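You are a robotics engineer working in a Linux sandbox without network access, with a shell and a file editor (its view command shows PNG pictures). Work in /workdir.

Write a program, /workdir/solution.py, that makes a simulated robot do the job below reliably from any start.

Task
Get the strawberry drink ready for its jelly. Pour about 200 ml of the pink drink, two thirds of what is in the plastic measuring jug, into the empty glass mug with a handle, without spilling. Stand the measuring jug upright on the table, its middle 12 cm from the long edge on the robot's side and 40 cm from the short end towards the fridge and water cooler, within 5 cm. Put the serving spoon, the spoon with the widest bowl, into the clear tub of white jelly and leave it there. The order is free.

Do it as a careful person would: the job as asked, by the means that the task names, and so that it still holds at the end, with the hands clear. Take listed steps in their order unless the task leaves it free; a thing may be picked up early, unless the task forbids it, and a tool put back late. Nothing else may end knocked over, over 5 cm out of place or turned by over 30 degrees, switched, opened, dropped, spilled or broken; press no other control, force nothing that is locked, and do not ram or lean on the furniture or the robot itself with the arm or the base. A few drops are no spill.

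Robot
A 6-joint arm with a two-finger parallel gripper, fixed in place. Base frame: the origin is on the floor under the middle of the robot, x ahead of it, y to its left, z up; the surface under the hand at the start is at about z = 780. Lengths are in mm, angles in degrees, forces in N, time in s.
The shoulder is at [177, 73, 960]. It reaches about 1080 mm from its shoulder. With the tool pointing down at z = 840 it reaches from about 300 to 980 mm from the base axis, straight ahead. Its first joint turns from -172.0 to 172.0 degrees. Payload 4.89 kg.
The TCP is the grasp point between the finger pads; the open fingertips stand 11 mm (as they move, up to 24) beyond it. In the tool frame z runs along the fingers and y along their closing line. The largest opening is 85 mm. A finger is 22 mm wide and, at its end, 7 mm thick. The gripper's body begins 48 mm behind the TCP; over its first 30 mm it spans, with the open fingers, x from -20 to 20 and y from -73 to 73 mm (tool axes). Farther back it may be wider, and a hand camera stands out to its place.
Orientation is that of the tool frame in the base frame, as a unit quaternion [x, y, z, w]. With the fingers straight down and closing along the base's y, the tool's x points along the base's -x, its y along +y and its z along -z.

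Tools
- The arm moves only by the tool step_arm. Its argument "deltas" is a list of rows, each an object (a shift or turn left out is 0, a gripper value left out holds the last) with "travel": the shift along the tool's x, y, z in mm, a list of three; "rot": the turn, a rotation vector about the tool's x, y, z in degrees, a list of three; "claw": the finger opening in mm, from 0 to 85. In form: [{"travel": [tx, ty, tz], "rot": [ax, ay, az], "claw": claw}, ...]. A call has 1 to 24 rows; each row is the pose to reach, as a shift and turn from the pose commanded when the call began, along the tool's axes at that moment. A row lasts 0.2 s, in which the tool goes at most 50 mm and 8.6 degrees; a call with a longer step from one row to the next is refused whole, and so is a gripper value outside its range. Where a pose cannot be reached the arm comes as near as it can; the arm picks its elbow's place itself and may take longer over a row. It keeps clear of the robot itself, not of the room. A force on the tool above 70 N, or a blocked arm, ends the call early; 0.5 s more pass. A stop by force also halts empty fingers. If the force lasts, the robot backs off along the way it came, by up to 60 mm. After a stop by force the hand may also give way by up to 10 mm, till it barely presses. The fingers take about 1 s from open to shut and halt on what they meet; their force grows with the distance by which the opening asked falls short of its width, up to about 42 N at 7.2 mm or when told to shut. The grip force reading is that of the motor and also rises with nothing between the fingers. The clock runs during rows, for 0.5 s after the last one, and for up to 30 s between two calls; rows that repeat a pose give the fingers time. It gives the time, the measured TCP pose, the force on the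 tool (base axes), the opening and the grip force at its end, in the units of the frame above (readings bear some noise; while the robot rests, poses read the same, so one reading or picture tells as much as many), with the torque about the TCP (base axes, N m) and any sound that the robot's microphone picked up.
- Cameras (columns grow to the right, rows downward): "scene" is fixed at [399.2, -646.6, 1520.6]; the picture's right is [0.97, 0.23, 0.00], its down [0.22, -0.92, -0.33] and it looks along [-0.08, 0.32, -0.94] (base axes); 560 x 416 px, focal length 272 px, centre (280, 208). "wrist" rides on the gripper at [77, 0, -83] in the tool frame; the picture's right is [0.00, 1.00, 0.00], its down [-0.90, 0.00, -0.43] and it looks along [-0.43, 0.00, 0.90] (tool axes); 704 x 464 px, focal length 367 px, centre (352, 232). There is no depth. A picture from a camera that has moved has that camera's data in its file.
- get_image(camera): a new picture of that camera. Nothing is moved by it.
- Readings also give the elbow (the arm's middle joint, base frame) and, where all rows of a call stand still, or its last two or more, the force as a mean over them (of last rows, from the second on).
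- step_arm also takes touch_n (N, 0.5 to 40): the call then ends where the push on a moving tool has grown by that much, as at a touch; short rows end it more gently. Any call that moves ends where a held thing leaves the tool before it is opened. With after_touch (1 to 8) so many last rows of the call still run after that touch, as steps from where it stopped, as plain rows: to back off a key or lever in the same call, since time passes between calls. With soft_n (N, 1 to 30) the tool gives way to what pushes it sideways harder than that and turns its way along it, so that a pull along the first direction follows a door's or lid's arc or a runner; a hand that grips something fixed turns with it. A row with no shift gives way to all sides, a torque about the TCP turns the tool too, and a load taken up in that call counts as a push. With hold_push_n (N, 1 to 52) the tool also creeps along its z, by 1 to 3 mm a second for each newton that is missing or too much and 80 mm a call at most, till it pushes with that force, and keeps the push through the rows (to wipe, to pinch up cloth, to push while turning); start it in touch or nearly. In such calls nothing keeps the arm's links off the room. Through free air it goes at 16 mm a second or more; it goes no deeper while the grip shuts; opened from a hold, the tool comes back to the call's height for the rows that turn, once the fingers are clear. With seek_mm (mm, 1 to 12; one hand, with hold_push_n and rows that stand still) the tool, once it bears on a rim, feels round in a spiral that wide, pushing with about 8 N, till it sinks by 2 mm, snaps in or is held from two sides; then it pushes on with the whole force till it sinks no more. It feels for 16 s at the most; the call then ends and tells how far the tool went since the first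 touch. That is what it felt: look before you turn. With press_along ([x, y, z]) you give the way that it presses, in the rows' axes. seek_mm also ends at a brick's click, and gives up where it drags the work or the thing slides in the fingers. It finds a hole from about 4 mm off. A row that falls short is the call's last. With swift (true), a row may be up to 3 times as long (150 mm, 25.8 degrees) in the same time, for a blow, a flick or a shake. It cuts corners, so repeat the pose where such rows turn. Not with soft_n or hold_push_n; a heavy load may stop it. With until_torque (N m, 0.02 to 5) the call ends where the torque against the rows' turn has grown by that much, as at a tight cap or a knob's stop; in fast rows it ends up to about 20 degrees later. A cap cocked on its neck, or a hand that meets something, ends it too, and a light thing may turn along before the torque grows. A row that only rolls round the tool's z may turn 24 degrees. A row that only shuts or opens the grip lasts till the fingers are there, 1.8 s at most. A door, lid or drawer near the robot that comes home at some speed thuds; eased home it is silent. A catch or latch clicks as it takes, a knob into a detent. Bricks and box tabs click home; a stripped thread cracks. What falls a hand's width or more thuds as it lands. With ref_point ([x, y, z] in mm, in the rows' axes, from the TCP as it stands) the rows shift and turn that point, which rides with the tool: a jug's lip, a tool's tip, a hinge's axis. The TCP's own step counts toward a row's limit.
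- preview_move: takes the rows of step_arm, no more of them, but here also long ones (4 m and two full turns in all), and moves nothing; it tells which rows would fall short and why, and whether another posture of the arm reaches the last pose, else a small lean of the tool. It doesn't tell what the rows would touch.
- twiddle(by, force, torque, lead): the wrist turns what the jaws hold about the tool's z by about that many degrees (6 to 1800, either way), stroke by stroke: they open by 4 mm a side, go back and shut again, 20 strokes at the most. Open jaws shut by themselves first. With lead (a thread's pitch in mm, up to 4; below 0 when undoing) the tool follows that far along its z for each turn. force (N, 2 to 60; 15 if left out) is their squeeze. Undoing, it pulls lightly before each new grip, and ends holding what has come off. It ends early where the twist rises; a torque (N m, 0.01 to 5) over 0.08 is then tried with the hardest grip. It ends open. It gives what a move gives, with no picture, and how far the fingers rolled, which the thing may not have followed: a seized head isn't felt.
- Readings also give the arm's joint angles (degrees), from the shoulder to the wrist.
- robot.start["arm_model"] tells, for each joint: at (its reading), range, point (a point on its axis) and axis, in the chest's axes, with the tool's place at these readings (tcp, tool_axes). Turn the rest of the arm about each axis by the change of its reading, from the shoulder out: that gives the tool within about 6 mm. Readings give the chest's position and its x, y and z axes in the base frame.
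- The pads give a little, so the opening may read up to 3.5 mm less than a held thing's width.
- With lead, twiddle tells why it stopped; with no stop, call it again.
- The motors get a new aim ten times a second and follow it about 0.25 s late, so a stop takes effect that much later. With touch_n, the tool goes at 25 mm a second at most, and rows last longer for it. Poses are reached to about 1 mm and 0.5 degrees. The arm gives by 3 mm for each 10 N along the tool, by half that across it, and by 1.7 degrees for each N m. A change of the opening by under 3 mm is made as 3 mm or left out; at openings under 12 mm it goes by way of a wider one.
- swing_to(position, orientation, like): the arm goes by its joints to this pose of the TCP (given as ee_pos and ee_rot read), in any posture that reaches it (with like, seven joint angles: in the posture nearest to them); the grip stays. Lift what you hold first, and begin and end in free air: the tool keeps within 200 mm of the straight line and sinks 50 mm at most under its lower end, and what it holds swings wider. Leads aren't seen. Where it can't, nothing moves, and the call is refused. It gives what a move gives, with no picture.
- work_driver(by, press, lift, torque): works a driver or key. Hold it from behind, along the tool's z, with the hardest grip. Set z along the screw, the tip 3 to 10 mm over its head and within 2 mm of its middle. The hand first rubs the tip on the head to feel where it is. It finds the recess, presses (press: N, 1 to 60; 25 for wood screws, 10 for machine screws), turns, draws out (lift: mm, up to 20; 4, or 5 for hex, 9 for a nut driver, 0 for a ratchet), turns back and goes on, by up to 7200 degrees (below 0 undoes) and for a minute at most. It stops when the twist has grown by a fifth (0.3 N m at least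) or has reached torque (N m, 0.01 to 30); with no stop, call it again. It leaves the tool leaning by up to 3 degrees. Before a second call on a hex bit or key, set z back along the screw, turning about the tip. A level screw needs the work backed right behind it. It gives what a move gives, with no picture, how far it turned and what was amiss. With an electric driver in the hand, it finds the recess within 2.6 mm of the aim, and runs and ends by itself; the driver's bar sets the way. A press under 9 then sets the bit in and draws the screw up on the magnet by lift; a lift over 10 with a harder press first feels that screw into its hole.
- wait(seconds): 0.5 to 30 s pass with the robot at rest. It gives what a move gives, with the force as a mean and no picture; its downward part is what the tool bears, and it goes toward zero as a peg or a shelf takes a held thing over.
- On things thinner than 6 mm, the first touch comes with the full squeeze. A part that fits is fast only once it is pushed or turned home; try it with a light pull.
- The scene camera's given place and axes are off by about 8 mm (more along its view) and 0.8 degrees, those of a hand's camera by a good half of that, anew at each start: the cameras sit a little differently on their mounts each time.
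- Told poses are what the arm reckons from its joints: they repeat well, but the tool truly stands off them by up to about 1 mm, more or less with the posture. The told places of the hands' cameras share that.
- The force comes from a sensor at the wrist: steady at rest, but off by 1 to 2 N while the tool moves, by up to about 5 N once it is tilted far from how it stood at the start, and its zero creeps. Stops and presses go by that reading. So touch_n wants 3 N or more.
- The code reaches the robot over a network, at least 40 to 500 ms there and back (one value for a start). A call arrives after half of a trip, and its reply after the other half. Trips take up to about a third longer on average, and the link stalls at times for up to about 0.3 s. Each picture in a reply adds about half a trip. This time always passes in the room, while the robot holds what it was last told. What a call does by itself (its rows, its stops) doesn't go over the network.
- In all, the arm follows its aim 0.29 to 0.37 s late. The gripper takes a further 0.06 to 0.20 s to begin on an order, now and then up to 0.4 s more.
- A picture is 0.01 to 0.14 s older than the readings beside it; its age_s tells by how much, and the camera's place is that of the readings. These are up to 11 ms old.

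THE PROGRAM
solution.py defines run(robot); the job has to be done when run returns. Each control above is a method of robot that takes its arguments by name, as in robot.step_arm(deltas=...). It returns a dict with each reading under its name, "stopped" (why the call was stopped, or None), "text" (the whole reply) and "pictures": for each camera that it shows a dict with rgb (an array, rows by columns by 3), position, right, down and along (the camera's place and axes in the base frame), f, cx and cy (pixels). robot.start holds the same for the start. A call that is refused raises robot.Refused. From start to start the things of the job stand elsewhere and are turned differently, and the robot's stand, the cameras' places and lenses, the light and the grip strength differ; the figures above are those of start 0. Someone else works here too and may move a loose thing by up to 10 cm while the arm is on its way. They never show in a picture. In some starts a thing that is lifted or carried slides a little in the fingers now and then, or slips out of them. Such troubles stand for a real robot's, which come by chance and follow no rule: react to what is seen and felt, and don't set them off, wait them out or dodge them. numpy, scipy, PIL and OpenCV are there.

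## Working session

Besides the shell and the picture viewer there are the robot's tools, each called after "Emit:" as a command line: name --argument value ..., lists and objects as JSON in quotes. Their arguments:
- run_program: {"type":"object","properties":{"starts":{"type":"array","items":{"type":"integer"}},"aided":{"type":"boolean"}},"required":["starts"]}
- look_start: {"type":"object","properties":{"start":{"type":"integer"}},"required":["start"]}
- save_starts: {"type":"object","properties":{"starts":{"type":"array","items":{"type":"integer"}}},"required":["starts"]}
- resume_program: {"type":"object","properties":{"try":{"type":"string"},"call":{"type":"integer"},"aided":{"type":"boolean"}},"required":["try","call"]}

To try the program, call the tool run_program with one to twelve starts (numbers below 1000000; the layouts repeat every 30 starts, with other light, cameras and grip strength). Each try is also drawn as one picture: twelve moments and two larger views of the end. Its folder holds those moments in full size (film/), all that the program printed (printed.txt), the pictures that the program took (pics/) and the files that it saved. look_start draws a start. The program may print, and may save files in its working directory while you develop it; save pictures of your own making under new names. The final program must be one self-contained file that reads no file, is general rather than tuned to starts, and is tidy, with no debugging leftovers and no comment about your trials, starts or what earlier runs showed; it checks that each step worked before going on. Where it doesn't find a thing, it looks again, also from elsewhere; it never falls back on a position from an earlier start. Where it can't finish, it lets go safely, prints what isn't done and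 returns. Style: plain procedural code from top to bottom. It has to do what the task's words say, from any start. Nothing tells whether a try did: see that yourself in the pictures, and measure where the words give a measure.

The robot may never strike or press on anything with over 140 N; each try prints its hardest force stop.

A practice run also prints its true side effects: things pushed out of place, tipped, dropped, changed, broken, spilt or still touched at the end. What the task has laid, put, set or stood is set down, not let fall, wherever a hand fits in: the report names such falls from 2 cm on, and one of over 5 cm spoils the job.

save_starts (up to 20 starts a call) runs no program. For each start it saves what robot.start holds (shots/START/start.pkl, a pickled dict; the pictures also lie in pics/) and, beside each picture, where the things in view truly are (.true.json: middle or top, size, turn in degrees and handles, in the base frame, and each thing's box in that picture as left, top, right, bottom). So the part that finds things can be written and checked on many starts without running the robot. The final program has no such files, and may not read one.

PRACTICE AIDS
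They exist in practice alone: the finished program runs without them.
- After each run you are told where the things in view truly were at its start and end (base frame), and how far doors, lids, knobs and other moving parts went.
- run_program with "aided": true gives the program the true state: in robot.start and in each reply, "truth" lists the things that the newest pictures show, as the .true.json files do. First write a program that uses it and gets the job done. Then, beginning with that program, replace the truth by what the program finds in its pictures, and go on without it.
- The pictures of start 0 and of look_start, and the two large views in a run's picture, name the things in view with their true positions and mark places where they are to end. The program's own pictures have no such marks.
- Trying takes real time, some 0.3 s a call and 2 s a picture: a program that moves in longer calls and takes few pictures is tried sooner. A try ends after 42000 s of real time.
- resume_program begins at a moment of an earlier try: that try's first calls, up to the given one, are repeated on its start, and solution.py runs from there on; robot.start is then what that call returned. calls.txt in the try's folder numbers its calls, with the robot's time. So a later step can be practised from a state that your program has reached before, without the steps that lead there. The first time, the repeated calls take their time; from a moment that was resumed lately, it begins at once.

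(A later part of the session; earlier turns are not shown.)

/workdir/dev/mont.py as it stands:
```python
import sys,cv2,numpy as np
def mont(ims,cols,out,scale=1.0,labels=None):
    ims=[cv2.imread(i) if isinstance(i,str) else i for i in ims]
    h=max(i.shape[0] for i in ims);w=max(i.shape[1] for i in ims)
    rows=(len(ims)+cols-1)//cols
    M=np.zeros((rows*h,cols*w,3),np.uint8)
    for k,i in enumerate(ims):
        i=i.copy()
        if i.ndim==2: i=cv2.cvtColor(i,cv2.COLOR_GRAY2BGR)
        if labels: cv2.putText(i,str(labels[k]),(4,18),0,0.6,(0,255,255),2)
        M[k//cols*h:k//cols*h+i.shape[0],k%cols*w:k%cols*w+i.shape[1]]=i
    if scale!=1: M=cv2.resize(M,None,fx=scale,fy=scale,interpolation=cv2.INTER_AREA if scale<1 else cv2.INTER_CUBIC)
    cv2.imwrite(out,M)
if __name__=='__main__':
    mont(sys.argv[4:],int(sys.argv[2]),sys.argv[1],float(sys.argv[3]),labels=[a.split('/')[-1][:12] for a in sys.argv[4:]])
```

View /workdir/view/a.png

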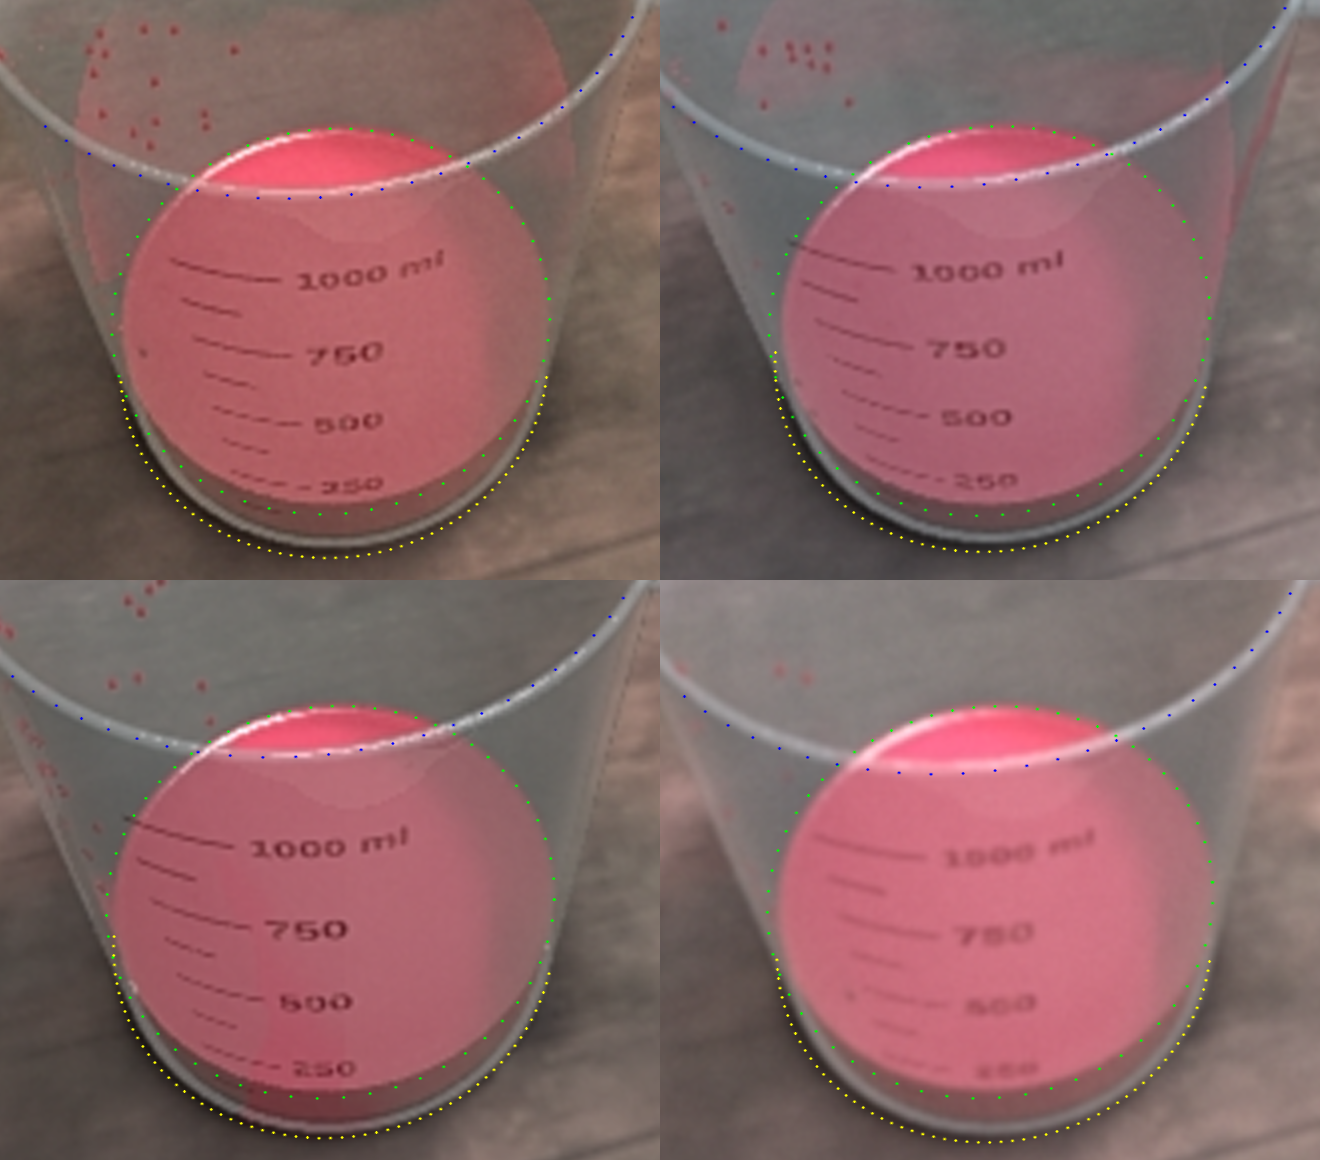

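```bash
cd /workdir && cat solution.py
```

```text
"""Put the serving spoon into the jelly, pour the drink into the mug and stand the jug at its place.

Everything is found in the hand camera's pictures by its outline. A place is (x, y, yaw) on the
table, a pose is (position, rotation matrix) of the tool. Units are mm, degrees and ml.
"""
import itertools

import cv2
import numpy as np
from scipy.fft import fft2, ifft2
from scipy.optimize import least_squares, minimize
from scipy.spatial.transform import Rotation

UP = np.array([0., 0., 1.])
DOWNWARD = np.diag([1., -1., -1.])
TABLE = 780.

# The arm: where its first two axes meet, its links and its joint ranges.
PIVOT = np.array([60., 0., 960.])
UPPER_ARM, FOREARM, WRIST_SIDE, WRIST_OUT, HAND = 425., 392., 134., 100., 242.
JOINT_LOW = np.array([-170, -95, 2, -66, -170, -175])
JOINT_HIGH = np.array([170, 112, 164, 273, 170, 175])
CAMERA_AT, CAMERA_ALONG = np.array([77., 0., -83.]), np.array([-.43, 0., .903])
FINGER_IN_PICTURE = np.array([(-150, 464), (0, 400), (90, 370), (180, 280), (255, 275), (255, 360), (225, 464)])
SPOON_IN_PICTURE = np.array([(235, 0), (490, 0), (470, 130), (400, 235), (380, 300), (340, 300), (320, 235), (250, 130)])
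FREE_HEIGHT = TABLE + 250

# The jug, in its own frame (x towards the handle), and the tool's pose in it for the two holds.
# From above the fingers take the handle whichever way it points; that serves to shift the jug just off the table.
# From the side one finger passes through the handle, which then cannot slip out; that serves to carry and pour.
FROM_ABOVE = np.array([72.5, 0., 102.]), Rotation.from_euler('y', 15, degrees=True).as_matrix() @ DOWNWARD
FROM_SIDE = np.array([98.5, 0., 109.]), np.array([[0., 1., 0.], [0., 0., 1.], [1., 0., 0.]])
JUG_LIP = np.array([-70., 0., 145.])
JUG_FLOOR = 3.
JUG_CARRY = 180.
MUG_HEIGHT = 132.
SAFE_TILT = 48
FLOW_LEAD = 2.

# The spoon, in its own frame (x towards the bowl), and how it leans from the jelly onto the tub's rim.
SPOON_GRIP = np.array([12., 0., 26.])
SPOON_BOWL = np.array([93., 0., 0.])
SPOON_SLOPE = 12.5
BOWL_IN_TUB = np.array([55., 0., 20.])

# The job.
POUR_ML, POUR_SHARE = 200., 2 / 3
FROM_LONG_EDGE, FROM_SHORT_END, PLACE_TOLERANCE = 120., 400., 50.

state = {}


class Halt(Exception):
    """A step did not go as it should."""


# ---------------------------------------------------------------- geometry

def yawed(degrees):
    return Rotation.from_euler('z', degrees, degrees=True).as_matrix()


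def pitched(degrees):
    return Rotation.from_euler('y', degrees, degrees=True).as_matrix()


def heading(degrees):
    return yawed(degrees)[:, 0]


def bearing(point):
    """The direction in which the robot sees a point."""
    return np.degrees(np.arctan2(point[1] - PIVOT[1], point[0] - PIVOT[0]))


def foot(place):
    return np.array([place[0], place[1], TABLE])


def distance(a, b):
    return float(np.hypot(a[0] - b[0], a[1] - b[1]))


def wrapped(degrees):
    return (degrees + 180) % 360 - 180


def joints(position, rotation):
    """The six joint angles for a pose; None where it is out of reach.

    The elbow is up, and for a nearly level tool the wrist is turned over, which keeps it off the table.
    """
    tool = rotation[:, 2]
    flip = 1 if tool[2] < -.6 else -1
    wrist = position - HAND * tool - PIVOT
    radius = np.hypot(wrist[0], wrist[1])
    if radius <= WRIST_SIDE:
        return None
    first = np.arctan2(wrist[1], wrist[0]) - np.arcsin(WRIST_SIDE / radius)
    ahead, side = yawed(np.degrees(first)).T[:2]
    pitch = np.arctan2(-flip * tool @ ahead, -flip * tool[2])
    out = ahead * np.cos(pitch) - UP * np.sin(pitch)
    far, high = (wrist - WRIST_OUT * out) @ ahead, (wrist - WRIST_OUT * out)[2]
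    bend = (far ** 2 + high ** 2 - UPPER_ARM ** 2 - FOREARM ** 2) / (2 * UPPER_ARM * FOREARM)
    if abs(bend) > 1:
        return None
    elbow = np.arccos(bend)
    shoulder = np.arctan2(far, high) - np.arctan2(FOREARM * np.sin(elbow), UPPER_ARM + FOREARM * bend)
    roll = np.arctan2(rotation[:, 0] @ np.cross(out, tool), -rotation[:, 0] @ out)
    return np.degrees([first, shoulder, elbow, shoulder + elbow - pitch, flip * np.arccos(tool @ side), roll])


def leeway(*poses):
    """How many degrees the joints stay off their limits at these poses; below 0 if one is out of reach."""
    angles = [joints(*pose) for pose in poses]
    if any(q is None for q in angles):
        return -1.
    return min(min(*(q - JOINT_LOW), *(JOINT_HIGH - q), abs(q[4]) - 10) for q in angles)


def backed(pose, by):
    return pose[0] - by * pose[1][:, 2], pose[1]


def raised(pose, by):
    return pose[0] + by * UP, pose[1]


def leaned(pose, wanted=12):
    """The pose, leaning away from the robot by as little as it takes to reach it with ease."""
    outward = yawed(bearing(pose[0]))
    for lean in range(0, 36, 3):
        rotation = outward @ pitched(-lean) @ outward.T @ pose[1]
        angles = joints(pose[0], rotation)
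        if angles is not None and angles[2] > JOINT_LOW[2] + wanted:
            break
    return pose[0], rotation


# ---------------------------------------------------------------- moving

def tool_pose():
    return np.array(state['reply']['ee_pos'], float), Rotation.from_quat(state['reply']['ee_rot']).as_matrix()


def opening():
    return state['reply']['gripper_width']


def follow(robot, poses, **options):
    """Go through poses, one to a row. Tells whether a touch that was asked for ended the move."""
    for first in range(0, len(poses), 24):
        position, rotation = tool_pose()
        rows = [{'travel': (rotation.T @ (p - position)).tolist(),
                 'rot': Rotation.from_matrix(rotation.T @ r).as_rotvec(degrees=True).tolist()}
                for p, r in poses[first:first + 24]]
        state['reply'] = robot.step_arm(deltas=rows, **options)
        stopped = state['reply']['stopped']
        if stopped and options and 'as much as was asked' in stopped:
            return True
        if stopped:
            raise Halt(stopped)
    return False


def glide(robot, pose, step=45., turn=8., about=np.zeros(3)):
    """Go to a pose, easing in and out, with a point of the tool on a straight line.

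    The turn goes the way round that the last joint allows.
    """
    then = joints(*pose)
    if then is None:
        raise Halt('a pose is out of reach')
    if then[4] * state['reply']['joint angles'][5] < 0:
        turn_wrist_over(robot)
    now = state['reply']['joint angles']
    position, rotation = tool_pose()
    between = pose[1] @ rotation.T
    spin = np.degrees(np.arctan2(between[1, 0] - between[0, 1], between[0, 0] + between[1, 1]))
    spin += 360 * round(((then[0] - now[0]) - (then[5] - now[6]) - spin) / 360)
    tilt = Rotation.from_matrix(yawed(-spin) @ between).as_rotvec()
    start, end = position + rotation @ about, pose[0] + pose[1] @ about
    rows = 1.35 * max(np.linalg.norm(end - start) / step, np.hypot(spin, np.degrees(np.linalg.norm(tilt))) / turn)
    legs = int(rows / 24) + 1
    ramp = np.linspace(0, 1, int(rows / legs) + 2)[1:]
    ramp = ramp - np.sin(2 * np.pi * ramp) / (6 * np.pi)
    for leg in range(legs):
        shares = (leg + ramp) / legs
        turns = [yawed(s * spin) @ Rotation.from_rotvec(s * tilt).as_matrix() @ rotation for s in shares]
        follow(robot, [(start + s * (end - start) - r @ about, r) for s, r in zip(shares, turns)])


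def turn_wrist_over(robot):
    """Change between the postures for a downward and a level tool, high in free air."""
    position = foot(PIVOT + 560 * heading(-30)) + 420 * UP
    poses = [(position, yawed(150) @ DOWNWARD), (position, yawed(-120) @ FROM_SIDE[1])]
    if state['reply']['joint angles'][5] < 0:
        poses.reverse()
    rise(robot)
    glide(robot, poses[0])
    state['reply'] = robot.swing_to(position=position.tolist(),
                                    orientation=Rotation.from_matrix(poses[1][1]).as_quat().tolist(),
                                    like=np.insert(joints(*poses[1]), 2, 0).tolist())
    if state['reply']['stopped']:
        raise Halt(state['reply']['stopped'])


def rise(robot, step=30.):
    pose = tool_pose()
    if pose[0][2] < FREE_HEIGHT - 3:
        glide(robot, leaned(raised(pose, FREE_HEIGHT - pose[0][2])), step)


def grip(robot, width):
    state['reply'] = robot.step_arm(deltas=[{'claw': width}])


def lower_to_touch(robot, height, force):
    """Go down till what is held bears on something. Tells whether it did above that tool height."""
    pose = tool_pose()
    depth = pose[0][2] - height
    return follow(robot, [raised(pose, -d) for d in np.linspace(0, depth, int(abs(depth) / 3) + 2)[1:]], touch_n=force)


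# ---------------------------------------------------------------- pictures

def project(view, points):
    rays = points - view['position']
    depth = np.maximum(rays @ view['along'], 1e-3)
    return np.stack([view['cx'] - .5 + view['f'] * (rays @ view['right']) / depth,
                     view['cy'] - .5 + view['f'] * (rays @ view['down']) / depth], -1)


def onto_table(view, pixels):
    rays = view['along'] + ((pixels[:, :1] - view['cx'] + .5) * view['right']
                            + (pixels[:, 1:] - view['cy'] + .5) * view['down']) / view['f']
    return view['position'] + rays * (TABLE - view['position'][2]) / rays[:, 2:]


def sample(image, pixels):
    where = pixels.astype(np.float32).reshape(-1, pixels.shape[-2], 2)
    return cv2.remap(image, where, None, cv2.INTER_LINEAR).reshape(pixels.shape[:-1] + image.shape[2:])


def grid(centre, half, step, height):
    steps = np.arange(-half, half, step)
    x, y = np.meshgrid(centre[0] + steps, centre[1] + steps)
    return np.dstack([x, y, np.full_like(x, height)])


def corrected(view, error):
    """The view with the camera shifted and turned on its mount."""
    axes = Rotation.from_matrix(np.column_stack([view['right'], view['down'], view['along']])).as_matrix()
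    right, down, along = (axes @ Rotation.from_rotvec(error[3:], degrees=True).as_matrix()).T
    return dict(view, position=view['position'] + axes @ error[:3], right=right, down=down, along=along)


def prepared(picture, width):
    """A picture with its edges (direction as a double angle, and strength) and what the fingers leave free."""
    view = {key: np.array(picture[key], float) for key in ('position', 'right', 'down', 'along', 'f', 'cx', 'cy')}
    free = np.ones(picture['rgb'].shape[:2], np.float32)
    finger = FINGER_IN_PICTURE + [int(1.4 * (85 - width)), 0]
    for corners in (finger, finger * [-1, 1] + [free.shape[1] + 6, 0]):
        cv2.fillPoly(free, [corners], 0)
    if width < 16 and view['along'][2] < -.6:
        cv2.fillPoly(free, [SPOON_IN_PICTURE], 0)
    light = cv2.GaussianBlur(np.log(picture['rgb'].astype(np.float32) + 20), (0, 0), .7)
    gy, gx = np.gradient(light, axis=(0, 1))
    tensor = cv2.GaussianBlur(np.dstack([(gy * gy - gx * gx).sum(2), (-2 * gx * gy).sum(2),
                                         (gx * gx + gy * gy).sum(2)]), (0, 0), 1.)
    edges = tensor[..., :2] / (tensor[..., 2:] + 3 * np.median(tensor[..., 2][free > 0]) + 1e-9)
    return dict(view, light=light, free=free, edges=edges.astype(np.float32))


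def snap(robot):
    reply = robot.get_image(camera='wrist')
    picture = reply['pictures']['wrist']
    if 'truth' in reply and state['reply']['joint angles'][5] < 0:  # DEBUG
        import pickle, sys  # DEBUG
        state.setdefault('log', []).append(dict(picture=picture, truth=reply['truth'], pose=tool_pose(), width=opening(), mount=state['mount'], jug=state['jug'], mug=state['mug'], held=bool(state['held']), by=sys._getframe(1).f_code.co_name))  # DEBUG
        pickle.dump(state['log'], open('side.pkl', 'wb'))  # DEBUG
    return corrected(prepared(picture, opening()), state['mount'])


def look(robot, target, far, roll):
    """Take a picture of a point from above, from that far, with the hand rolled by so much and past what it holds."""
    aside = np.array([0, -.58 * np.sign(roll) * bool(state['held']), 0])
    for lean in range(0, 41, 5):
        rotation = yawed(bearing(target)) @ pitched(-lean) @ yawed(180 + roll) @ DOWNWARD
        pose = target - rotation @ (CAMERA_AT + far * (CAMERA_ALONG + aside)), rotation
        if leeway(pose) > 15:
            break
    rise(robot)
    glide(robot, pose)
    return snap(robot)


def grain_matches(views, step=1.5, half=14, reach=12):
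    """Pairs of pixels in two views that show the same patch of the table's grain."""
    plane = grid(np.mean([view['position'] for view in views], 0), 650, step, TABLE)
    grains, usable = [], []
    for view in views:
        pixels = project(view, plane)
        flat = sample(view['light'].mean(2), pixels)
        grains.append(cv2.GaussianBlur(flat, (0, 0), .8) - cv2.GaussianBlur(flat, (0, 0), 4))
        rays = view['position'] - plane
        steep = (sample(view['free'], pixels) > .99) & (rays[..., 2] > .5 * np.linalg.norm(rays, axis=2))
        usable.append(cv2.erode(steep.astype(np.uint8), np.ones((2 * (half + reach) + 1,) * 2), borderValue=0))
    matches = []
    for i, j in itertools.combinations(range(len(views)), 2):
        for row, col in 24 * np.argwhere((usable[i] & usable[j])[::24, ::24]):
            patch, around = (grains[k][row - h:row + h + 1, col - h:col + h + 1]
                             for k, h in ((i, half), (j, half + reach)))
            fit = cv2.matchTemplate(around, patch, cv2.TM_CCOEFF_NORMED)
            _, best, _, (u, v) = cv2.minMaxLoc(fit)
            if patch.std() > .05 or best < .7 or not 0 < min(u, v) <= max(u, v) < 2 * reach:
                continue
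            fine = [(a - c) / (2 * (a - 2 * b + c) - 1e-9) for a, b, c in (fit[v, u - 1:u + 2], fit[v - 1:v + 2, u])]
            shift = step * np.array([u + fine[0] - reach, v + fine[1] - reach, 0])
            matches.append([i, j, *project(views[i], plane[row, col]), *project(views[j], plane[row, col] + shift)])
    return np.array(matches)


def mount_error(views):
    """How the camera sits off its told pose: the shift and turn with which the views agree on the table."""
    matches = grain_matches(views)
    if len(matches) < 30:
        return np.zeros(6)

    def misfit(error):
        gaps = np.zeros((len(matches), 3))
        for k, view in enumerate(views):
            view = corrected(view, error)
            first, second = matches[:, 0] == k, matches[:, 1] == k
            gaps[first] += onto_table(view, matches[first, 2:4])
            gaps[second] -= onto_table(view, matches[second, 4:6])
        return gaps[:, :2].ravel()

    return least_squares(misfit, np.zeros(6), loss='cauchy').x


# ---------------------------------------------------------------- outlines

def arc(x, y, z, radius_x, radius_y, first, last):
    return [(x + radius_x * np.cos(a), y + radius_y * np.sin(a), z) for a in np.radians(np.linspace(first, last, 60))]


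def tub_contour(z, radius):
    return ([(100 + radius, 0, z)] + arc(100, 64, z, radius, radius, 0, 90)
            + arc(-100, 64, z, radius, radius, 90, 180) + [(-100 - radius, 0, z)])
< truncated lines 352-494 >
... table_corner(state['survey'])
        if found is not None:
            corner, along, across = found
            spot = corner + FROM_SHORT_END * along + FROM_LONG_EDGE * across
            return np.r_[spot[:2], np.degrees(np.arctan2(along[1], along[0]))]
        if roll is not None:
            survey(robot, roll)
    return None


def close_up(robot, name, guess):
    """Look at a place from two sides. Gives the thing's place if it is there or near by."""
    height, far = CLOSE_UP[name]
    for _ in range(2):
        side = 1 if state['reply']['joint angles'][-1] < 0 else -1
        views = [look(robot, foot(guess) + height * UP, far, roll * side) for roll in (40, -40)]
        place = seen_near(views, name, guess, 140)
        if place is None or distance(place, guess) < 50:
            break
        guess = place
    return place


def find(robot, name):
    """A thing's place now: where it was last seen, or where a survey shows it, checked from close by."""
    place = close_up(robot, name, state[name]) if name in state else None
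    for roll in (None, 40, -55):
        if place is not None:
            break
        if roll is not None:
            survey(robot, roll)
        middle = foot(PIVOT + 600 * heading(-45))
        for score, guess in candidates(state['survey'], name, middle, 600, 6)[:3]:
            if place is None and score > .5 * SURE[name]:
                place = close_up(robot, name, guess)
    if place is None:
        raise LookupError(f'the {name} was not found')
    state[name] = place
    return place


def aim(robot, name, place, grasp_for):
    """Bring the open hand before a thing and look at it once more from there. Gives the grasp."""
    for _ in range(3):
        grasp = grasp_for(place)
        before = backed(grasp, 100)
        rise(robot)
        glide(robot, leaned(backed(grasp, (FREE_HEIGHT - grasp[0][2]) / -grasp[1][2, 2])))
        glide(robot, before, 30)
        now = seen_near([snap(robot)], name, place, 130)
        if now is None:
            break
        state[name] = now
        if distance(now, place) < 6 and abs(wrapped(now[2] - place[2])) < 5:
            return grasp_for(np.r_[(now[:2] + place[:2]) / 2, now[2] + wrapped(place[2] - now[2]) / 2])
        place = now
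    raise Halt(f'the {name} is not where it was')


def withdraw(robot, width):
    grip(robot, width)
    state['held'] = None
    glide(robot, backed(tool_pose(), 90), 20)
    rise(robot)
    grip(robot, 85)


# ---------------------------------------------------------------- the spoon

def spoon_grasp(place):
    """Fingers across the spoon's neck, with the camera on the robot's side and clear of the mug."""
    position = foot(place) + yawed(place[2]) @ SPOON_GRIP
    options = [leaned((position, yawed(place[2] + flip) @ DOWNWARD)) for flip in (0, 180)]
    options = [pose for pose in options if leeway(pose, backed(pose, 100)) > 3]
    if not options:
        raise LookupError('the spoon is out of reach')
    return min(options, key=lambda pose: abs(joints(*pose)[5])
               + 3 * max(0, 150 - distance(position + 90 * pose[1][:, 0], state['mug'])))


def spoon_drop(tub, in_hand):
    """The pose that lays the bowl on the jelly and the handle on the rim of a short side."""
    options = []
    for yaw in (tub[2], tub[2] + 180):
        nearer = -20 * (heading(yaw + 90) @ heading(bearing(tub))) * heading(yaw + 90)
        bowl, spoon = foot(tub) + yawed(yaw) @ BOWL_IN_TUB + nearer, yawed(yaw) @ pitched(SPOON_SLOPE)
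        position, rotation = bowl + spoon @ (SPOON_GRIP - SPOON_BOWL), spoon @ in_hand
        pose = position, leaned((position + 40 * UP, rotation))[1]
        if leeway(pose, raised(pose, 40)) > 3:
            lean = Rotation.from_matrix(pose[1] @ rotation.T).magnitude()
            options.append((np.degrees(lean) + abs(joints(*pose)[5]) / 30, pose))
    if not options:
        raise LookupError('the tub is out of reach')
    return min(options, key=lambda option: option[0])[1]


def spoon_is_in_tub(robot):
    views = [look(robot, foot(state['tub']) + 30 * UP, 400, roll) for roll in (35, -35)]
    tub = seen_near(views, 'tub', state['tub'], 140)
    spoon = None if tub is None else seen_near(views, 'leaning spoon', tub, 110)
    return spoon is not None and (np.abs((foot(spoon) - foot(tub)) @ yawed(tub[2]))[:2] < [100, 65]).all()


def put_spoon_in_tub(robot):
    find(robot, 'tub')
    grasp = aim(robot, 'spoon', find(robot, 'spoon'), spoon_grasp)
    in_hand = yawed(-state['spoon'][2]) @ grasp[1]
    grip(robot, 45)
    glide(robot, grasp, 15)
    grip(robot, 0)
    state['held'] = (grasp, 45)
    glide(robot, raised(grasp, 30), 10)
    if not 3 < opening() < 16:
        raise Halt('the fingers do not hold the spoon')
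    rise(robot)
    drop = spoon_drop(find(robot, 'tub'), in_hand)
    glide(robot, leaned(raised(drop, 170)))
    glide(robot, raised(drop, 25), 25)
    if opening() < 3:
        raise Halt('the spoon has left the fingers')
    lower_to_touch(robot, drop[0][2] - 8, 3)
    withdraw(robot, 32)
    return spoon_is_in_tub(robot)


# ---------------------------------------------------------------- the jug

def jug_pose(hold, origin, yaw, tilt=0.):
    """The tool's pose for a jug whose foot is at origin."""
    jug = yawed(yaw) @ pitched(-tilt)
    return origin + jug @ hold[0], jug @ hold[1]


def top_grasp(place):
    """The hold from above; a little askew where the last joint cannot turn that far."""
    for skew in (0, 2, -2, 4, -4, 6, -6, 8, -8):
        yaw = place[2] + skew
        pose = jug_pose(FROM_ABOVE, foot(place) + 90 * (heading(place[2]) - heading(yaw)), yaw)
        if leeway(pose, backed(pose, 150)) > .7:
            return pose
    raise LookupError('the jug is out of reach')


def set_down(robot, pose, width):
    """Lower what is held from above a pose till the table bears it, and let go."""
    if tool_pose()[0][2] > pose[0][2] + 45:
        glide(robot, (np.r_[pose[0][:2], tool_pose()[0][2]], pose[1]), 30, 7)
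        glide(robot, raised(pose, 30), 15)
    for _ in range(2):
        if not lower_to_touch(robot, pose[0][2] - 4, 4) or tool_pose()[0][2] < pose[0][2] + 3:
            break
    withdraw(robot, width)


def jug_stands_at(spot, tolerance):
    return distance(state['jug'], spot) < tolerance and abs(wrapped(state['jug'][2] - spot[2])) < 12


def shift_jug(robot, spot):
    """Move the jug to a spot a finger's width above the table, and turn it where it is farther from the mug."""
    grasp = aim(robot, 'jug', state['jug'], top_grasp)
    grip(robot, 50)
    glide(robot, grasp, 20)
    grip(robot, 0)
    if not 15 < opening() < 26:
        raise Halt('the fingers do not hold the jug')
    state['held'] = (None, 50)
    jug, goal = state['jug'], top_grasp(spot)
    axis = -FROM_ABOVE[1].T @ FROM_ABOVE[0]
    glide(robot, raised(grasp, 12), 6)
    if distance(jug, state['mug']) < distance(spot, state['mug']):
        midway = goal[0] + (goal[1] - grasp[1]) @ axis, grasp[1]
    else:
        midway = grasp[0] + (grasp[1] - goal[1]) @ axis, goal[1]
    state['jug'] = spot
    if leeway(midway) > .5:
        glide(robot, raised(midway, 12), 20, 7, axis)
    glide(robot, raised(goal, 12), 20, 7, axis)
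    set_down(robot, goal, 50)


def serving_spot(goal):
    """Where the jug stands for the hold from the side: at its goal, or along the edge till the hand clears the mug."""
    yaw = goal[2] - 15
    for shift in range(0, 200, 10):
        spot = foot(goal) - 8 * heading(yaw) - shift * heading(goal[2])
        along, across = (foot(state['mug']) - spot) @ yawed(yaw)[:, :2]
        if np.hypot(along - FROM_SIDE[0][0], max(across - 30, 0)) > 165:
            break
    return np.r_[spot[:2], yaw]


def look_from_side(robot):
    """Look at the standing jug across the table's edge. Notes its place and gives its content."""
    jug = state['jug']
    rotation = yawed(jug[2]) @ FROM_SIDE[1] @ pitched(-20)
    rise(robot)
    glide(robot, (foot(jug) - 130 * heading(jug[2] + 90) + 20 * heading(jug[2]) + 215 * UP, rotation))
    view = snap(robot)
    place = seen_near([view], 'jug', jug, 130)
    if place is None:
        raise Halt('the jug is not where it was')
    state['jug'] = place
    return gauge(view, place)


def gauge(view, place):
    return 300.


def hook_jug(robot):
    """Pass a finger through the handle from the side and lift the jug."""
    grip(robot, 25)
    for gap in (100, 60):
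        glide(robot, backed(jug_pose(FROM_SIDE, foot(state['jug']), state['jug'][2]), gap), 25)
        view = snap(robot)
        print('DEBUG side', gap, refine([view], 'jug', state['jug']), state['jug'])
    grasp = jug_pose(FROM_SIDE, foot(state['jug']), state['jug'][2])
    glide(robot, grasp, 15)
    grip(robot, 0)
    if not 7 < opening() < 16:
        raise Halt('the fingers do not hold the jug')
    state['held'] = (grasp, 25)
    snap(robot)
    glide(robot, raised(grasp, 25), 6)
    hold_in_hand(snap(robot))
    glide(robot, raised(grasp, JUG_CARRY), 15)


def hold_in_hand(view):
    print('DEBUG hold', opening(), state['reply']['grip_force'])
    return FROM_SIDE


def pouring_pose(hold, mug, yaw, tilt):
    """The lip over the mug's mouth, as low as the jug's wall and the mug's handle let it be."""
    above_rim = np.interp(tilt, [0, 30, 52, 64, 80], [JUG_CARRY + 13, 118, 44, 23, 20])
    lip = foot(mug) + 8 * heading(yaw) + (MUG_HEIGHT + above_rim) * UP
    return jug_pose(hold, lip - yawed(yaw) @ pitched(-tilt) @ JUG_LIP, yaw, tilt)


def way_to_mug(mug, yaw):
    """The pose from which the camera sees the mug beside the held jug, and the next one, over the mug."""
    return [jug_pose(FROM_SIDE, foot(mug) + yawed(yaw) @ offset + JUG_CARRY * UP, yaw)
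            for offset in ([-235, -160, 0], [-130, -20, 0])]


def pouring_yaw(mug):
    """The handle's direction with which the arm has most room for the pour."""
    room, yaw = max((leeway(*way_to_mug(mug, yaw), *(pouring_pose(FROM_SIDE, mug, yaw, tilt) for tilt in (0, 50, 80))),
                     yaw) for yaw in bearing(mug) - np.arange(95, 136, 5))
    if room < 3:
        raise LookupError('the mug is out of reach')
    return yaw


def tilt_that_keeps(content):
    tilts = np.arange(80, 45, -1)
    kept = [CELL_ML * np.count_nonzero((JUG_INSIDE - JUG_LIP) @ pitched(-tilt)[2] < 0) for tilt in tilts]
    return np.interp(content, kept, tilts)


def pour(robot, content, keep):
    """Carry the jug to the mug and tilt it, in one go, as far as leaves that much in it."""
    mug = state['mug']
    yaw = pouring_yaw(mug)
    beside, over = way_to_mug(mug, yaw)
    glide(robot, beside, 30, 7)
    view = snap(robot)
    hold_in_hand(view)
    if seen_near([view], 'mug', mug, 12) is None:
        print('DEBUG the mug is not where it was')
    glide(robot, over, 30)
    glide(robot, pouring_pose(FROM_SIDE, mug, yaw, 0), 30)
    state['tilted'] = (mug, yaw)
    tilts = SAFE_TILT * np.sin(np.linspace(0, np.pi / 2, 19)[1:]) ** 2
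    follow(robot, [pouring_pose(FROM_SIDE, mug, yaw, tilt) for tilt in tilts])
    hold = hold_in_hand(snap(robot))
    brim, top = max(tilt_that_keeps(content) - 3, SAFE_TILT), tilt_that_keeps(keep) + FLOW_LEAD
    tilts = np.r_[np.arange(SAFE_TILT, brim, 2.), np.arange(brim, top, 1.), np.full(10, top)]
    print('DEBUG pour to', top, len(tilts))
    follow(robot, [pouring_pose(hold, mug, yaw, tilt) for tilt in tilts])
    hold_in_hand(snap(robot))
    follow(robot, [pouring_pose(hold, mug, yaw, tilt) for tilt in np.r_[np.arange(top, SAFE_TILT, -2.5), SAFE_TILT]])
    hold_in_hand(snap(robot))
    set_upright(robot)
    glide(robot, over, 30)
    hold_in_hand(snap(robot))


def set_upright(robot):
    mug, yaw = state.pop('tilted')
    now = np.degrees(np.arccos(min(tool_pose()[1][2, 0], 1)))
    tilts = now * np.cos(np.linspace(0, np.pi / 2, 21)[1:]) ** 2
    follow(robot, [pouring_pose(FROM_SIDE, mug, yaw, tilt) for tilt in tilts])


def drink_is_in_mug(robot):
    view = look(robot, foot(state['mug']) + 60 * UP, 330, 0)
    rings = [foot(state['mug']) + np.array(arc(0, 0, z, radius, radius, 0, 360)) for z, radius in ((45, 20), (0, 110))]
    inside, around = (np.median(pinkness(view, ring)) for ring in rings)
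    print('DEBUG pink', inside, around)
    return inside > around + .15


def serve_drink(robot):
    spot = serving_spot(state['goal'])
    find(robot, 'jug')
    if not jug_stands_at(spot, 25):
        shift_jug(robot, spot)
        find(robot, 'jug')
    find(robot, 'mug')
    content = look_from_side(robot)
    keep = state.setdefault('keep', content - (POUR_ML + POUR_SHARE * content) / 2)
    hook_jug(robot)
    pour(robot, content, keep)
    set_down(robot, *state['held'])
    look_from_side(robot)
    return True


def stand_jug(robot):
    """Bring the jug to its goal, or as near to it as the mug lets it stand."""
    goal = state['goal']
    jug = find(robot, 'jug')
    if distance(foot(jug) + 8 * heading(jug[2]), goal) < PLACE_TOLERANCE / 2:
        return True
    away = foot(goal) - foot(find(robot, 'mug'))
    spot = foot(goal) + np.clip(165 / np.linalg.norm(away) - 1, 0, 1) * away
    shift_jug(robot, np.r_[(spot - 8 * heading(goal[2] - 90))[:2], goal[2] - 90])
    jug = find(robot, 'jug')
    return distance(foot(jug) + 8 * heading(jug[2]), goal) < PLACE_TOLERANCE - 10


# ---------------------------------------------------------------- the job

def let_go_safely(robot):
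    """Stand what is still held on the table, and take the hand out of the way."""
    if 'tilted' in state:
        set_upright(robot)
    if state['held'] is None or opening() < 3:
        withdraw(robot, min(opening() + 25, 50))
    else:
        pose, width = state['held']
        if pose is None:
            pose = np.r_[tool_pose()[0][:2], TABLE + FROM_ABOVE[0][2]], tool_pose()[1]
        set_down(robot, pose, width)


def persist(robot, step, tries=4):
    """Do a step till it has checked out, letting go safely after each mishap."""
    for _ in range(tries):
        try:
            if step(robot):
                return True
        except (Halt, LookupError, robot.Refused) as trouble:
            print(f'{step.__name__}: {trouble}')
            for _ in range(3):
                try:
                    let_go_safely(robot)
                    break
                except (Halt, LookupError, robot.Refused) as further:
                    print(f'while letting go: {further}')
            if isinstance(trouble, LookupError):
                break
    return False


def get_bearings(robot):
    survey(robot, -30)
    state['goal'] = jug_goal(robot)
    print('DEBUG goal', state['goal'].round(1), 'mount', state['mount'].round(2).tolist())
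    find(robot, 'mug')
    return True


def run(robot):
    state.clear()
    state.update(reply=robot.start, mount=np.zeros(6), held=None)
    persist(robot, get_bearings)
    persist(robot, serve_drink, 1)
    persist(robot, stand_jug)
    print(drink_is_in_mug(robot))
```

```bash
cd /workdir && ls dev runs | head -120 && cat dev/side.py
```

```text
dev:
__pycache__
cal.py
ds.py
evalper.py
ex.py
exp_pour.py
exp_side.py
kin.py
mont.py
per.py
pourplan.py
queue.json
reach_side.py
side.py
solution_v1.py
solution_v2.py
solution_v3.py
vis.py

runs:
002_start0
003_start0
004_start0
005_start1
006_start0
006_start1
007_start0
007_start1
008_start1
008_start2
008_start3
008_start4
008_start5
008_start6
009_start1
009_start4
010_start1
010_start2
010_start3
010_start5
011_start0
011_start4
012_start0
013_start0
014_start0
015_start0
016_start0
017_start0
018_start0
019_start0
020_start0
021_start0
022_start0
023_start0
025_start30
025_start31
025_start32
025_start33
025_start35
025_start37
025_start38
025_start40
025_start42
025_start45
025_start47
025_start49
026_start0
027_start0
027_start2
027_start8
028_start1
028_start2
029_start0
030_start0
030_start1
030_start15
030_start2
031_start0
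032_start1
033_start2
import sys,pickle,glob;sys.path.insert(0,'/workdir/dev');sys.path.insert(0,'/workdir')
import numpy as np,cv2,solution as S
from mont import mont
def load(d):
    L=pickle.load(open(d+'/side.pkl','rb'))
    for e in L:
        e['view']=S.corrected(S.prepared(e['picture'],e['width']),e['mount'])
        e['T']={t['name']:t for t in e['truth']}
    return L
def bgr(e):return e['picture']['rgb'][...,::-1].copy()
def draw(im,v,P,c=(0,255,0)):
    for u in S.project(v,np.array(P,float)):
        if abs(u).max()<3000: cv2.circle(im,tuple(np.round(u*8).astype(int).tolist()),6,c,-1,cv2.LINE_AA,3)
def true_place(e):
    t=e['T']['measuring jug'];return np.r_[(np.array(t['centre'])-16.5*S.heading(t['yaw']))[:2],t['yaw']]
```

```bash
cd /workdir && sed -n 348,500p solution.py
```

```text
def tub_contour(z, radius):
    return ([(100 + radius, 0, z)] + arc(100, 64, z, radius, radius, 0, 90)
            + arc(-100, 64, z, radius, radius, 90, 180) + [(-100 - radius, 0, z)])


def outline(*lines):
    """Points every 3 mm along some lines and along their mirror images in y, with their directions."""
    points, ways = [], []
    for line in map(np.array, lines):
        run_up = np.r_[0, np.cumsum(np.linalg.norm(np.diff(line, axis=0), axis=1))]
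        marks = np.linspace(0, run_up[-1], int(run_up[-1] / 3) + 2)
        even = np.column_stack([np.interp(marks, run_up, line[:, k]) for k in range(3)])
        for side in ([1, 1, 1], [1, -1, 1]):
            points.append((even[1:] + even[:-1]) / 2 * side)
            ways.append(np.diff(even, axis=0) / marks[1] * side)
    return np.vstack(points), np.vstack(ways)


SHAPES = {
    'jug': [outline(arc(0, 0, 144, 58.8, 58.8, 0, 135) + [(-55, 22.5, 144), (-67, 8.5, 144), (-70, 0, 144)],
                    [(62, 10.5, 135), (86, 10.5, 135), (62, 10.5, 135)], [(96, 10.5, 120), (96, 10.5, 40)])],
    'mug': [outline(arc(0, 0, MUG_HEIGHT, 42.8, 42.8, 0, 180))],
    'tub': [outline(tub_contour(60, 24.5)), outline(tub_contour(19, 12.5))],
    'spoon': [outline(arc(93, 0, 20, 40.5, 28.5, 0, 170)),
              outline([(50, 4.5, 20), (35, 4.5, 21), (0, 4.5, 16), (-125, 8.5, 3), (-133, 0, 2)])],
}
SHAPES['leaning spoon'] = [((points - SPOON_BOWL) @ pitched(SPOON_SLOPE).T + BOWL_IN_TUB * UP,
                            ways @ pitched(SPOON_SLOPE).T) for points, ways in SHAPES['spoon']]
SYMMETRY = {'mug': 1, 'tub': 180}
SURE = {'jug': .45, 'mug': .33, 'tub': .68, 'spoon': .55, 'leaning spoon': .4}
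CLOSE_UP = {'jug': (100, 320), 'mug': (100, 300), 'tub': (30, 430), 'spoon': (0, 380)}
JUG_INSIDE = np.mgrid[-59:60:2, -59:60:2, JUG_FLOOR + 1:145:2].reshape(3, -1).T
JUG_INSIDE = JUG_INSIDE[np.hypot(JUG_INSIDE[:, 0], JUG_INSIDE[:, 1]) < 49.6 + .055 * JUG_INSIDE[:, 2]]
CELL_ML = .008


def response(view, points, ways):
    """How well the picture's edges run along these directions at these points, and which points it shows."""
    pixels = project(view, points)
    steps = project(view, points + ways) - pixels
    angle = 2 * np.arctan2(steps[..., 1], steps[..., 0])
    edges, free = sample(view['edges'], pixels), sample(view['free'], pixels)
    return free * (edges[..., 0] * np.cos(angle) + edges[..., 1] * np.sin(angle)), free


def support(views, points, ways):
    """The mean response along lines (the last axis of points), over the views that show them."""
    strength, seen = np.sum([np.mean(response(view, points, ways), axis=-1) for view in views], axis=0)
    return strength / np.maximum(seen, .8 * min(len(views), 2.5))


def match(views, name, place):
    turn = yawed(place[2]).T
    parts = [max(support(views, points @ turn + foot(place), ways @ turn), 1e-3) for points, ways in SHAPES[name]]
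    return np.prod(parts) ** (1 / len(parts))


def refine(views, name, place):
    corners = place + np.vstack([np.zeros(3), np.diag([2, 2, 3])])
    fit = minimize(lambda p: -match(views, name, p), place, method='Nelder-Mead',
                   options={'initial_simplex': corners, 'xatol': .1, 'fatol': 1e-3})
    return -fit.fun, fit.x


def candidates(views, name, centre, radius, count=4, step=2.5):
    """The places near a centre where a thing's outline fits best, as (score, place), the best first."""
    spectra = []
    for points, _ in SHAPES[name]:
        plane = grid(centre, 40 * np.ceil(radius / 40 + 4), step, TABLE + np.median(points[:, 2]))
        field, seen = 0, 0
        for view in views:
            straight, free = response(view, plane, heading(0))
            field, seen = field + np.dstack([straight, response(view, plane, heading(45))[0]]), seen + free
        field = cv2.GaussianBlur(field / np.maximum(seen, .8 * min(len(views), 2.5))[..., None], (0, 0), .8)
        spectra.append(fft2((field @ [1, 1j]).astype(np.complex64)))
    best, best_yaw = np.zeros(plane.shape[:2]), np.zeros(plane.shape[:2])
    for yaw in range(0, SYMMETRY.get(name, 360), 4):
        score = 1
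        for (points, ways), spectrum in zip(SHAPES[name], spectra):
            cells = np.round(points @ yawed(yaw).T / step).astype(int)
            template = np.zeros_like(spectrum)
            np.add.at(template, (cells[:, 1], cells[:, 0]), (ways @ yawed(yaw).T @ [1, 1j, 0]) ** 2 / len(cells))
            score = score * np.maximum(ifft2(spectrum * fft2(template).conj()).real, 0)
        best_yaw[score > best] = yaw
        best = np.maximum(best, score)
    best[np.linalg.norm(plane[..., :2] - centre[:2], axis=2) > radius] = -1
    found = []
    for _ in range(count):
        peak = np.unravel_index(best.argmax(), best.shape)
        found.append(refine(views, name, np.r_[plane[peak][:2], best_yaw[peak]]))
        best[np.linalg.norm(plane - plane[peak], axis=2) < 20] = -1
    return sorted(found, key=lambda item: -item[0])


def seen_near(views, name, centre, radius):
    """The thing's place, if the views show it within a radius of where it is thought to be."""
    score, place = max(candidates(views, name, centre, radius) + [refine(views, name, centre)], key=lambda fit: fit[0])
    print(f'DEBUG seen {name} {score:.2f} {place.round(1)} n={len(views)} t={state["reply"]["time"]}')
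    return place if score > SURE[name] and distance(place, centre) < radius + 5 else None


def pinkness(view, points):
    light = sample(view['light'], project(view, points))
    return light[..., 0] - light[..., 1]


# ---------------------------------------------------------------- finding

def survey(robot, roll):
    """Look over the table along an arc, calibrate the camera on its grain and keep the views."""
    stations = [(5 - 16 * k, roll * (-1) ** k) for k in range(7)]
    if bearing(tool_pose()[0]) < -43:
        stations.reverse()
    views = [look(robot, foot(PIVOT + 700 * heading(way)), 600, turn) for way, turn in stations]
    for _ in range(2):
        error = mount_error(views)
        state['mount'] = state['mount'] + error
        views = [corrected(view, error) for view in views]
    state['survey'] = views


def table_corner(views):
    """The corner between the table's near edge and its left end, which is the fridge's end.

    Gives the corner, the direction along the table and the direction across it; or None.
    """
    middle = np.mean([bearing(view['position']) for view in views])
    offsets, best = np.arange(250, 700, 2.), (0, 0, 0)
    for way in middle + np.arange(-25, 25, .5):
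        across, along = heading(way), heading(way - 90)
        lines = foot(PIVOT) + offsets[:, None, None] * across + np.linspace(-500, 500, 40)[:, None] * along
        score = support(views, lines, along)
        best = max(best, (score.max(), way, offsets[score.argmax()]))
    across, along = heading(best[1]), heading(best[1] - 90)
    corners = foot(PIVOT) + best[2] * across + np.arange(-1200, -300, 2.)[:, None] * along
    out = np.linspace(10, 200, 30)[:, None]
    end = support(views, corners[:, None] + out * across, across)
    edge = support(views, corners[:, None] + out * along, along)
    score = np.minimum(end, edge)
    return (corners[(end * score).argmax()], along, across) if min(best[0], score.max()) > .25 else None


def jug_goal(robot):
    """Where the jug's middle is to end, as a place with the handle towards the near edge."""
    for roll in (40, -55, None):
        found = table_corner(state['survey'])
        if found is not None:
            corner, along, across = found
            spot = corner + FROM_SHORT_END * along + FROM_LONG_EDGE * across
            return np.r_[spot[:2], np.degrees(np.arctan2(along[1], along[0]))]
        if roll is not None:
            survey(robot, roll)
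    return None
```

```bash
cd /workdir && diff <(sed -n '/^def run/,$p' dev/solution_v2.py) /dev/null; sed -n '/^def get_bearings/,/^def run/p' dev/solution_v2.py; ls runs/030_start0 runs/030_start0/pics | head -80; nproc
```

```text
1,12d0
< def run(robot):
<     state.clear()
<     state.update(reply=robot.start, mount=np.zeros(6), held=None, goal=None, poured=False)
<     persist(robot, get_bearings)
<     spoon_done = 'mug' in state and persist(robot, put_spoon_in_tub)
<     jug_done = 'mug' in state and persist(robot, serve_drink, 5)
<     if not spoon_done:
<         print('Not done: the serving spoon was not seen in the tub.')
<     if not (state['poured'] and drink_is_in_mug(robot)):
<         print('Not done: the drink is not in the mug.')
<     if not (jug_done and jug_is_at_goal()):
<         print('Not done: the jug was not seen at its place.')
def get_bearings(robot):
    survey(robot, -30)
    state['goal'] = jug_goal(robot)
    print('DEBUG goal', state['goal'], state['debug'], state['mount'])
    find(robot, 'mug')
    return True


def run(robot):
runs/030_start0:
calls.txt
film
film.png
pics
printed.txt
side.pkl
solution.py

runs/030_start0/pics:
000_scene.json
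000_scene.png
000_wrist.json
000_wrist.png
002_wrist.json
002_wrist.png
005_wrist.json
005_wrist.png
007_wrist.json
007_wrist.png
010_wrist.json
010_wrist.png
012_wrist.json
012_wrist.png
015_wrist.json
015_wrist.png
017_wrist.json
017_wrist.png
020_wrist.json
020_wrist.png
022_wrist.json
022_wrist.png
025_wrist.json
025_wrist.png
027_wrist.json
027_wrist.png
031_wrist.json
031_wrist.png
047_wrist.json
047_wrist.png
050_wrist.json
050_wrist.png
052_wrist.json
052_wrist.png
055_wrist.json
055_wrist.png
060_wrist.json
060_wrist.png
064_wrist.json
064_wrist.png
066_wrist.json
066_wrist.png
070_wrist.json
070_wrist.png
072_wrist.json
072_wrist.png
076_wrist.json
076_wrist.png
081_wrist.json
081_wrist.png
085_wrist.json
085_wrist.png
087_wrist.json
087_wrist.png
091_wrist.json
091_wrist.png
102_wrist.json
102_wrist.png
108_wrist.json
108_wrist.png
110_wrist.json
110_wrist.png
113_wrist.json
113_wrist.png
2
```

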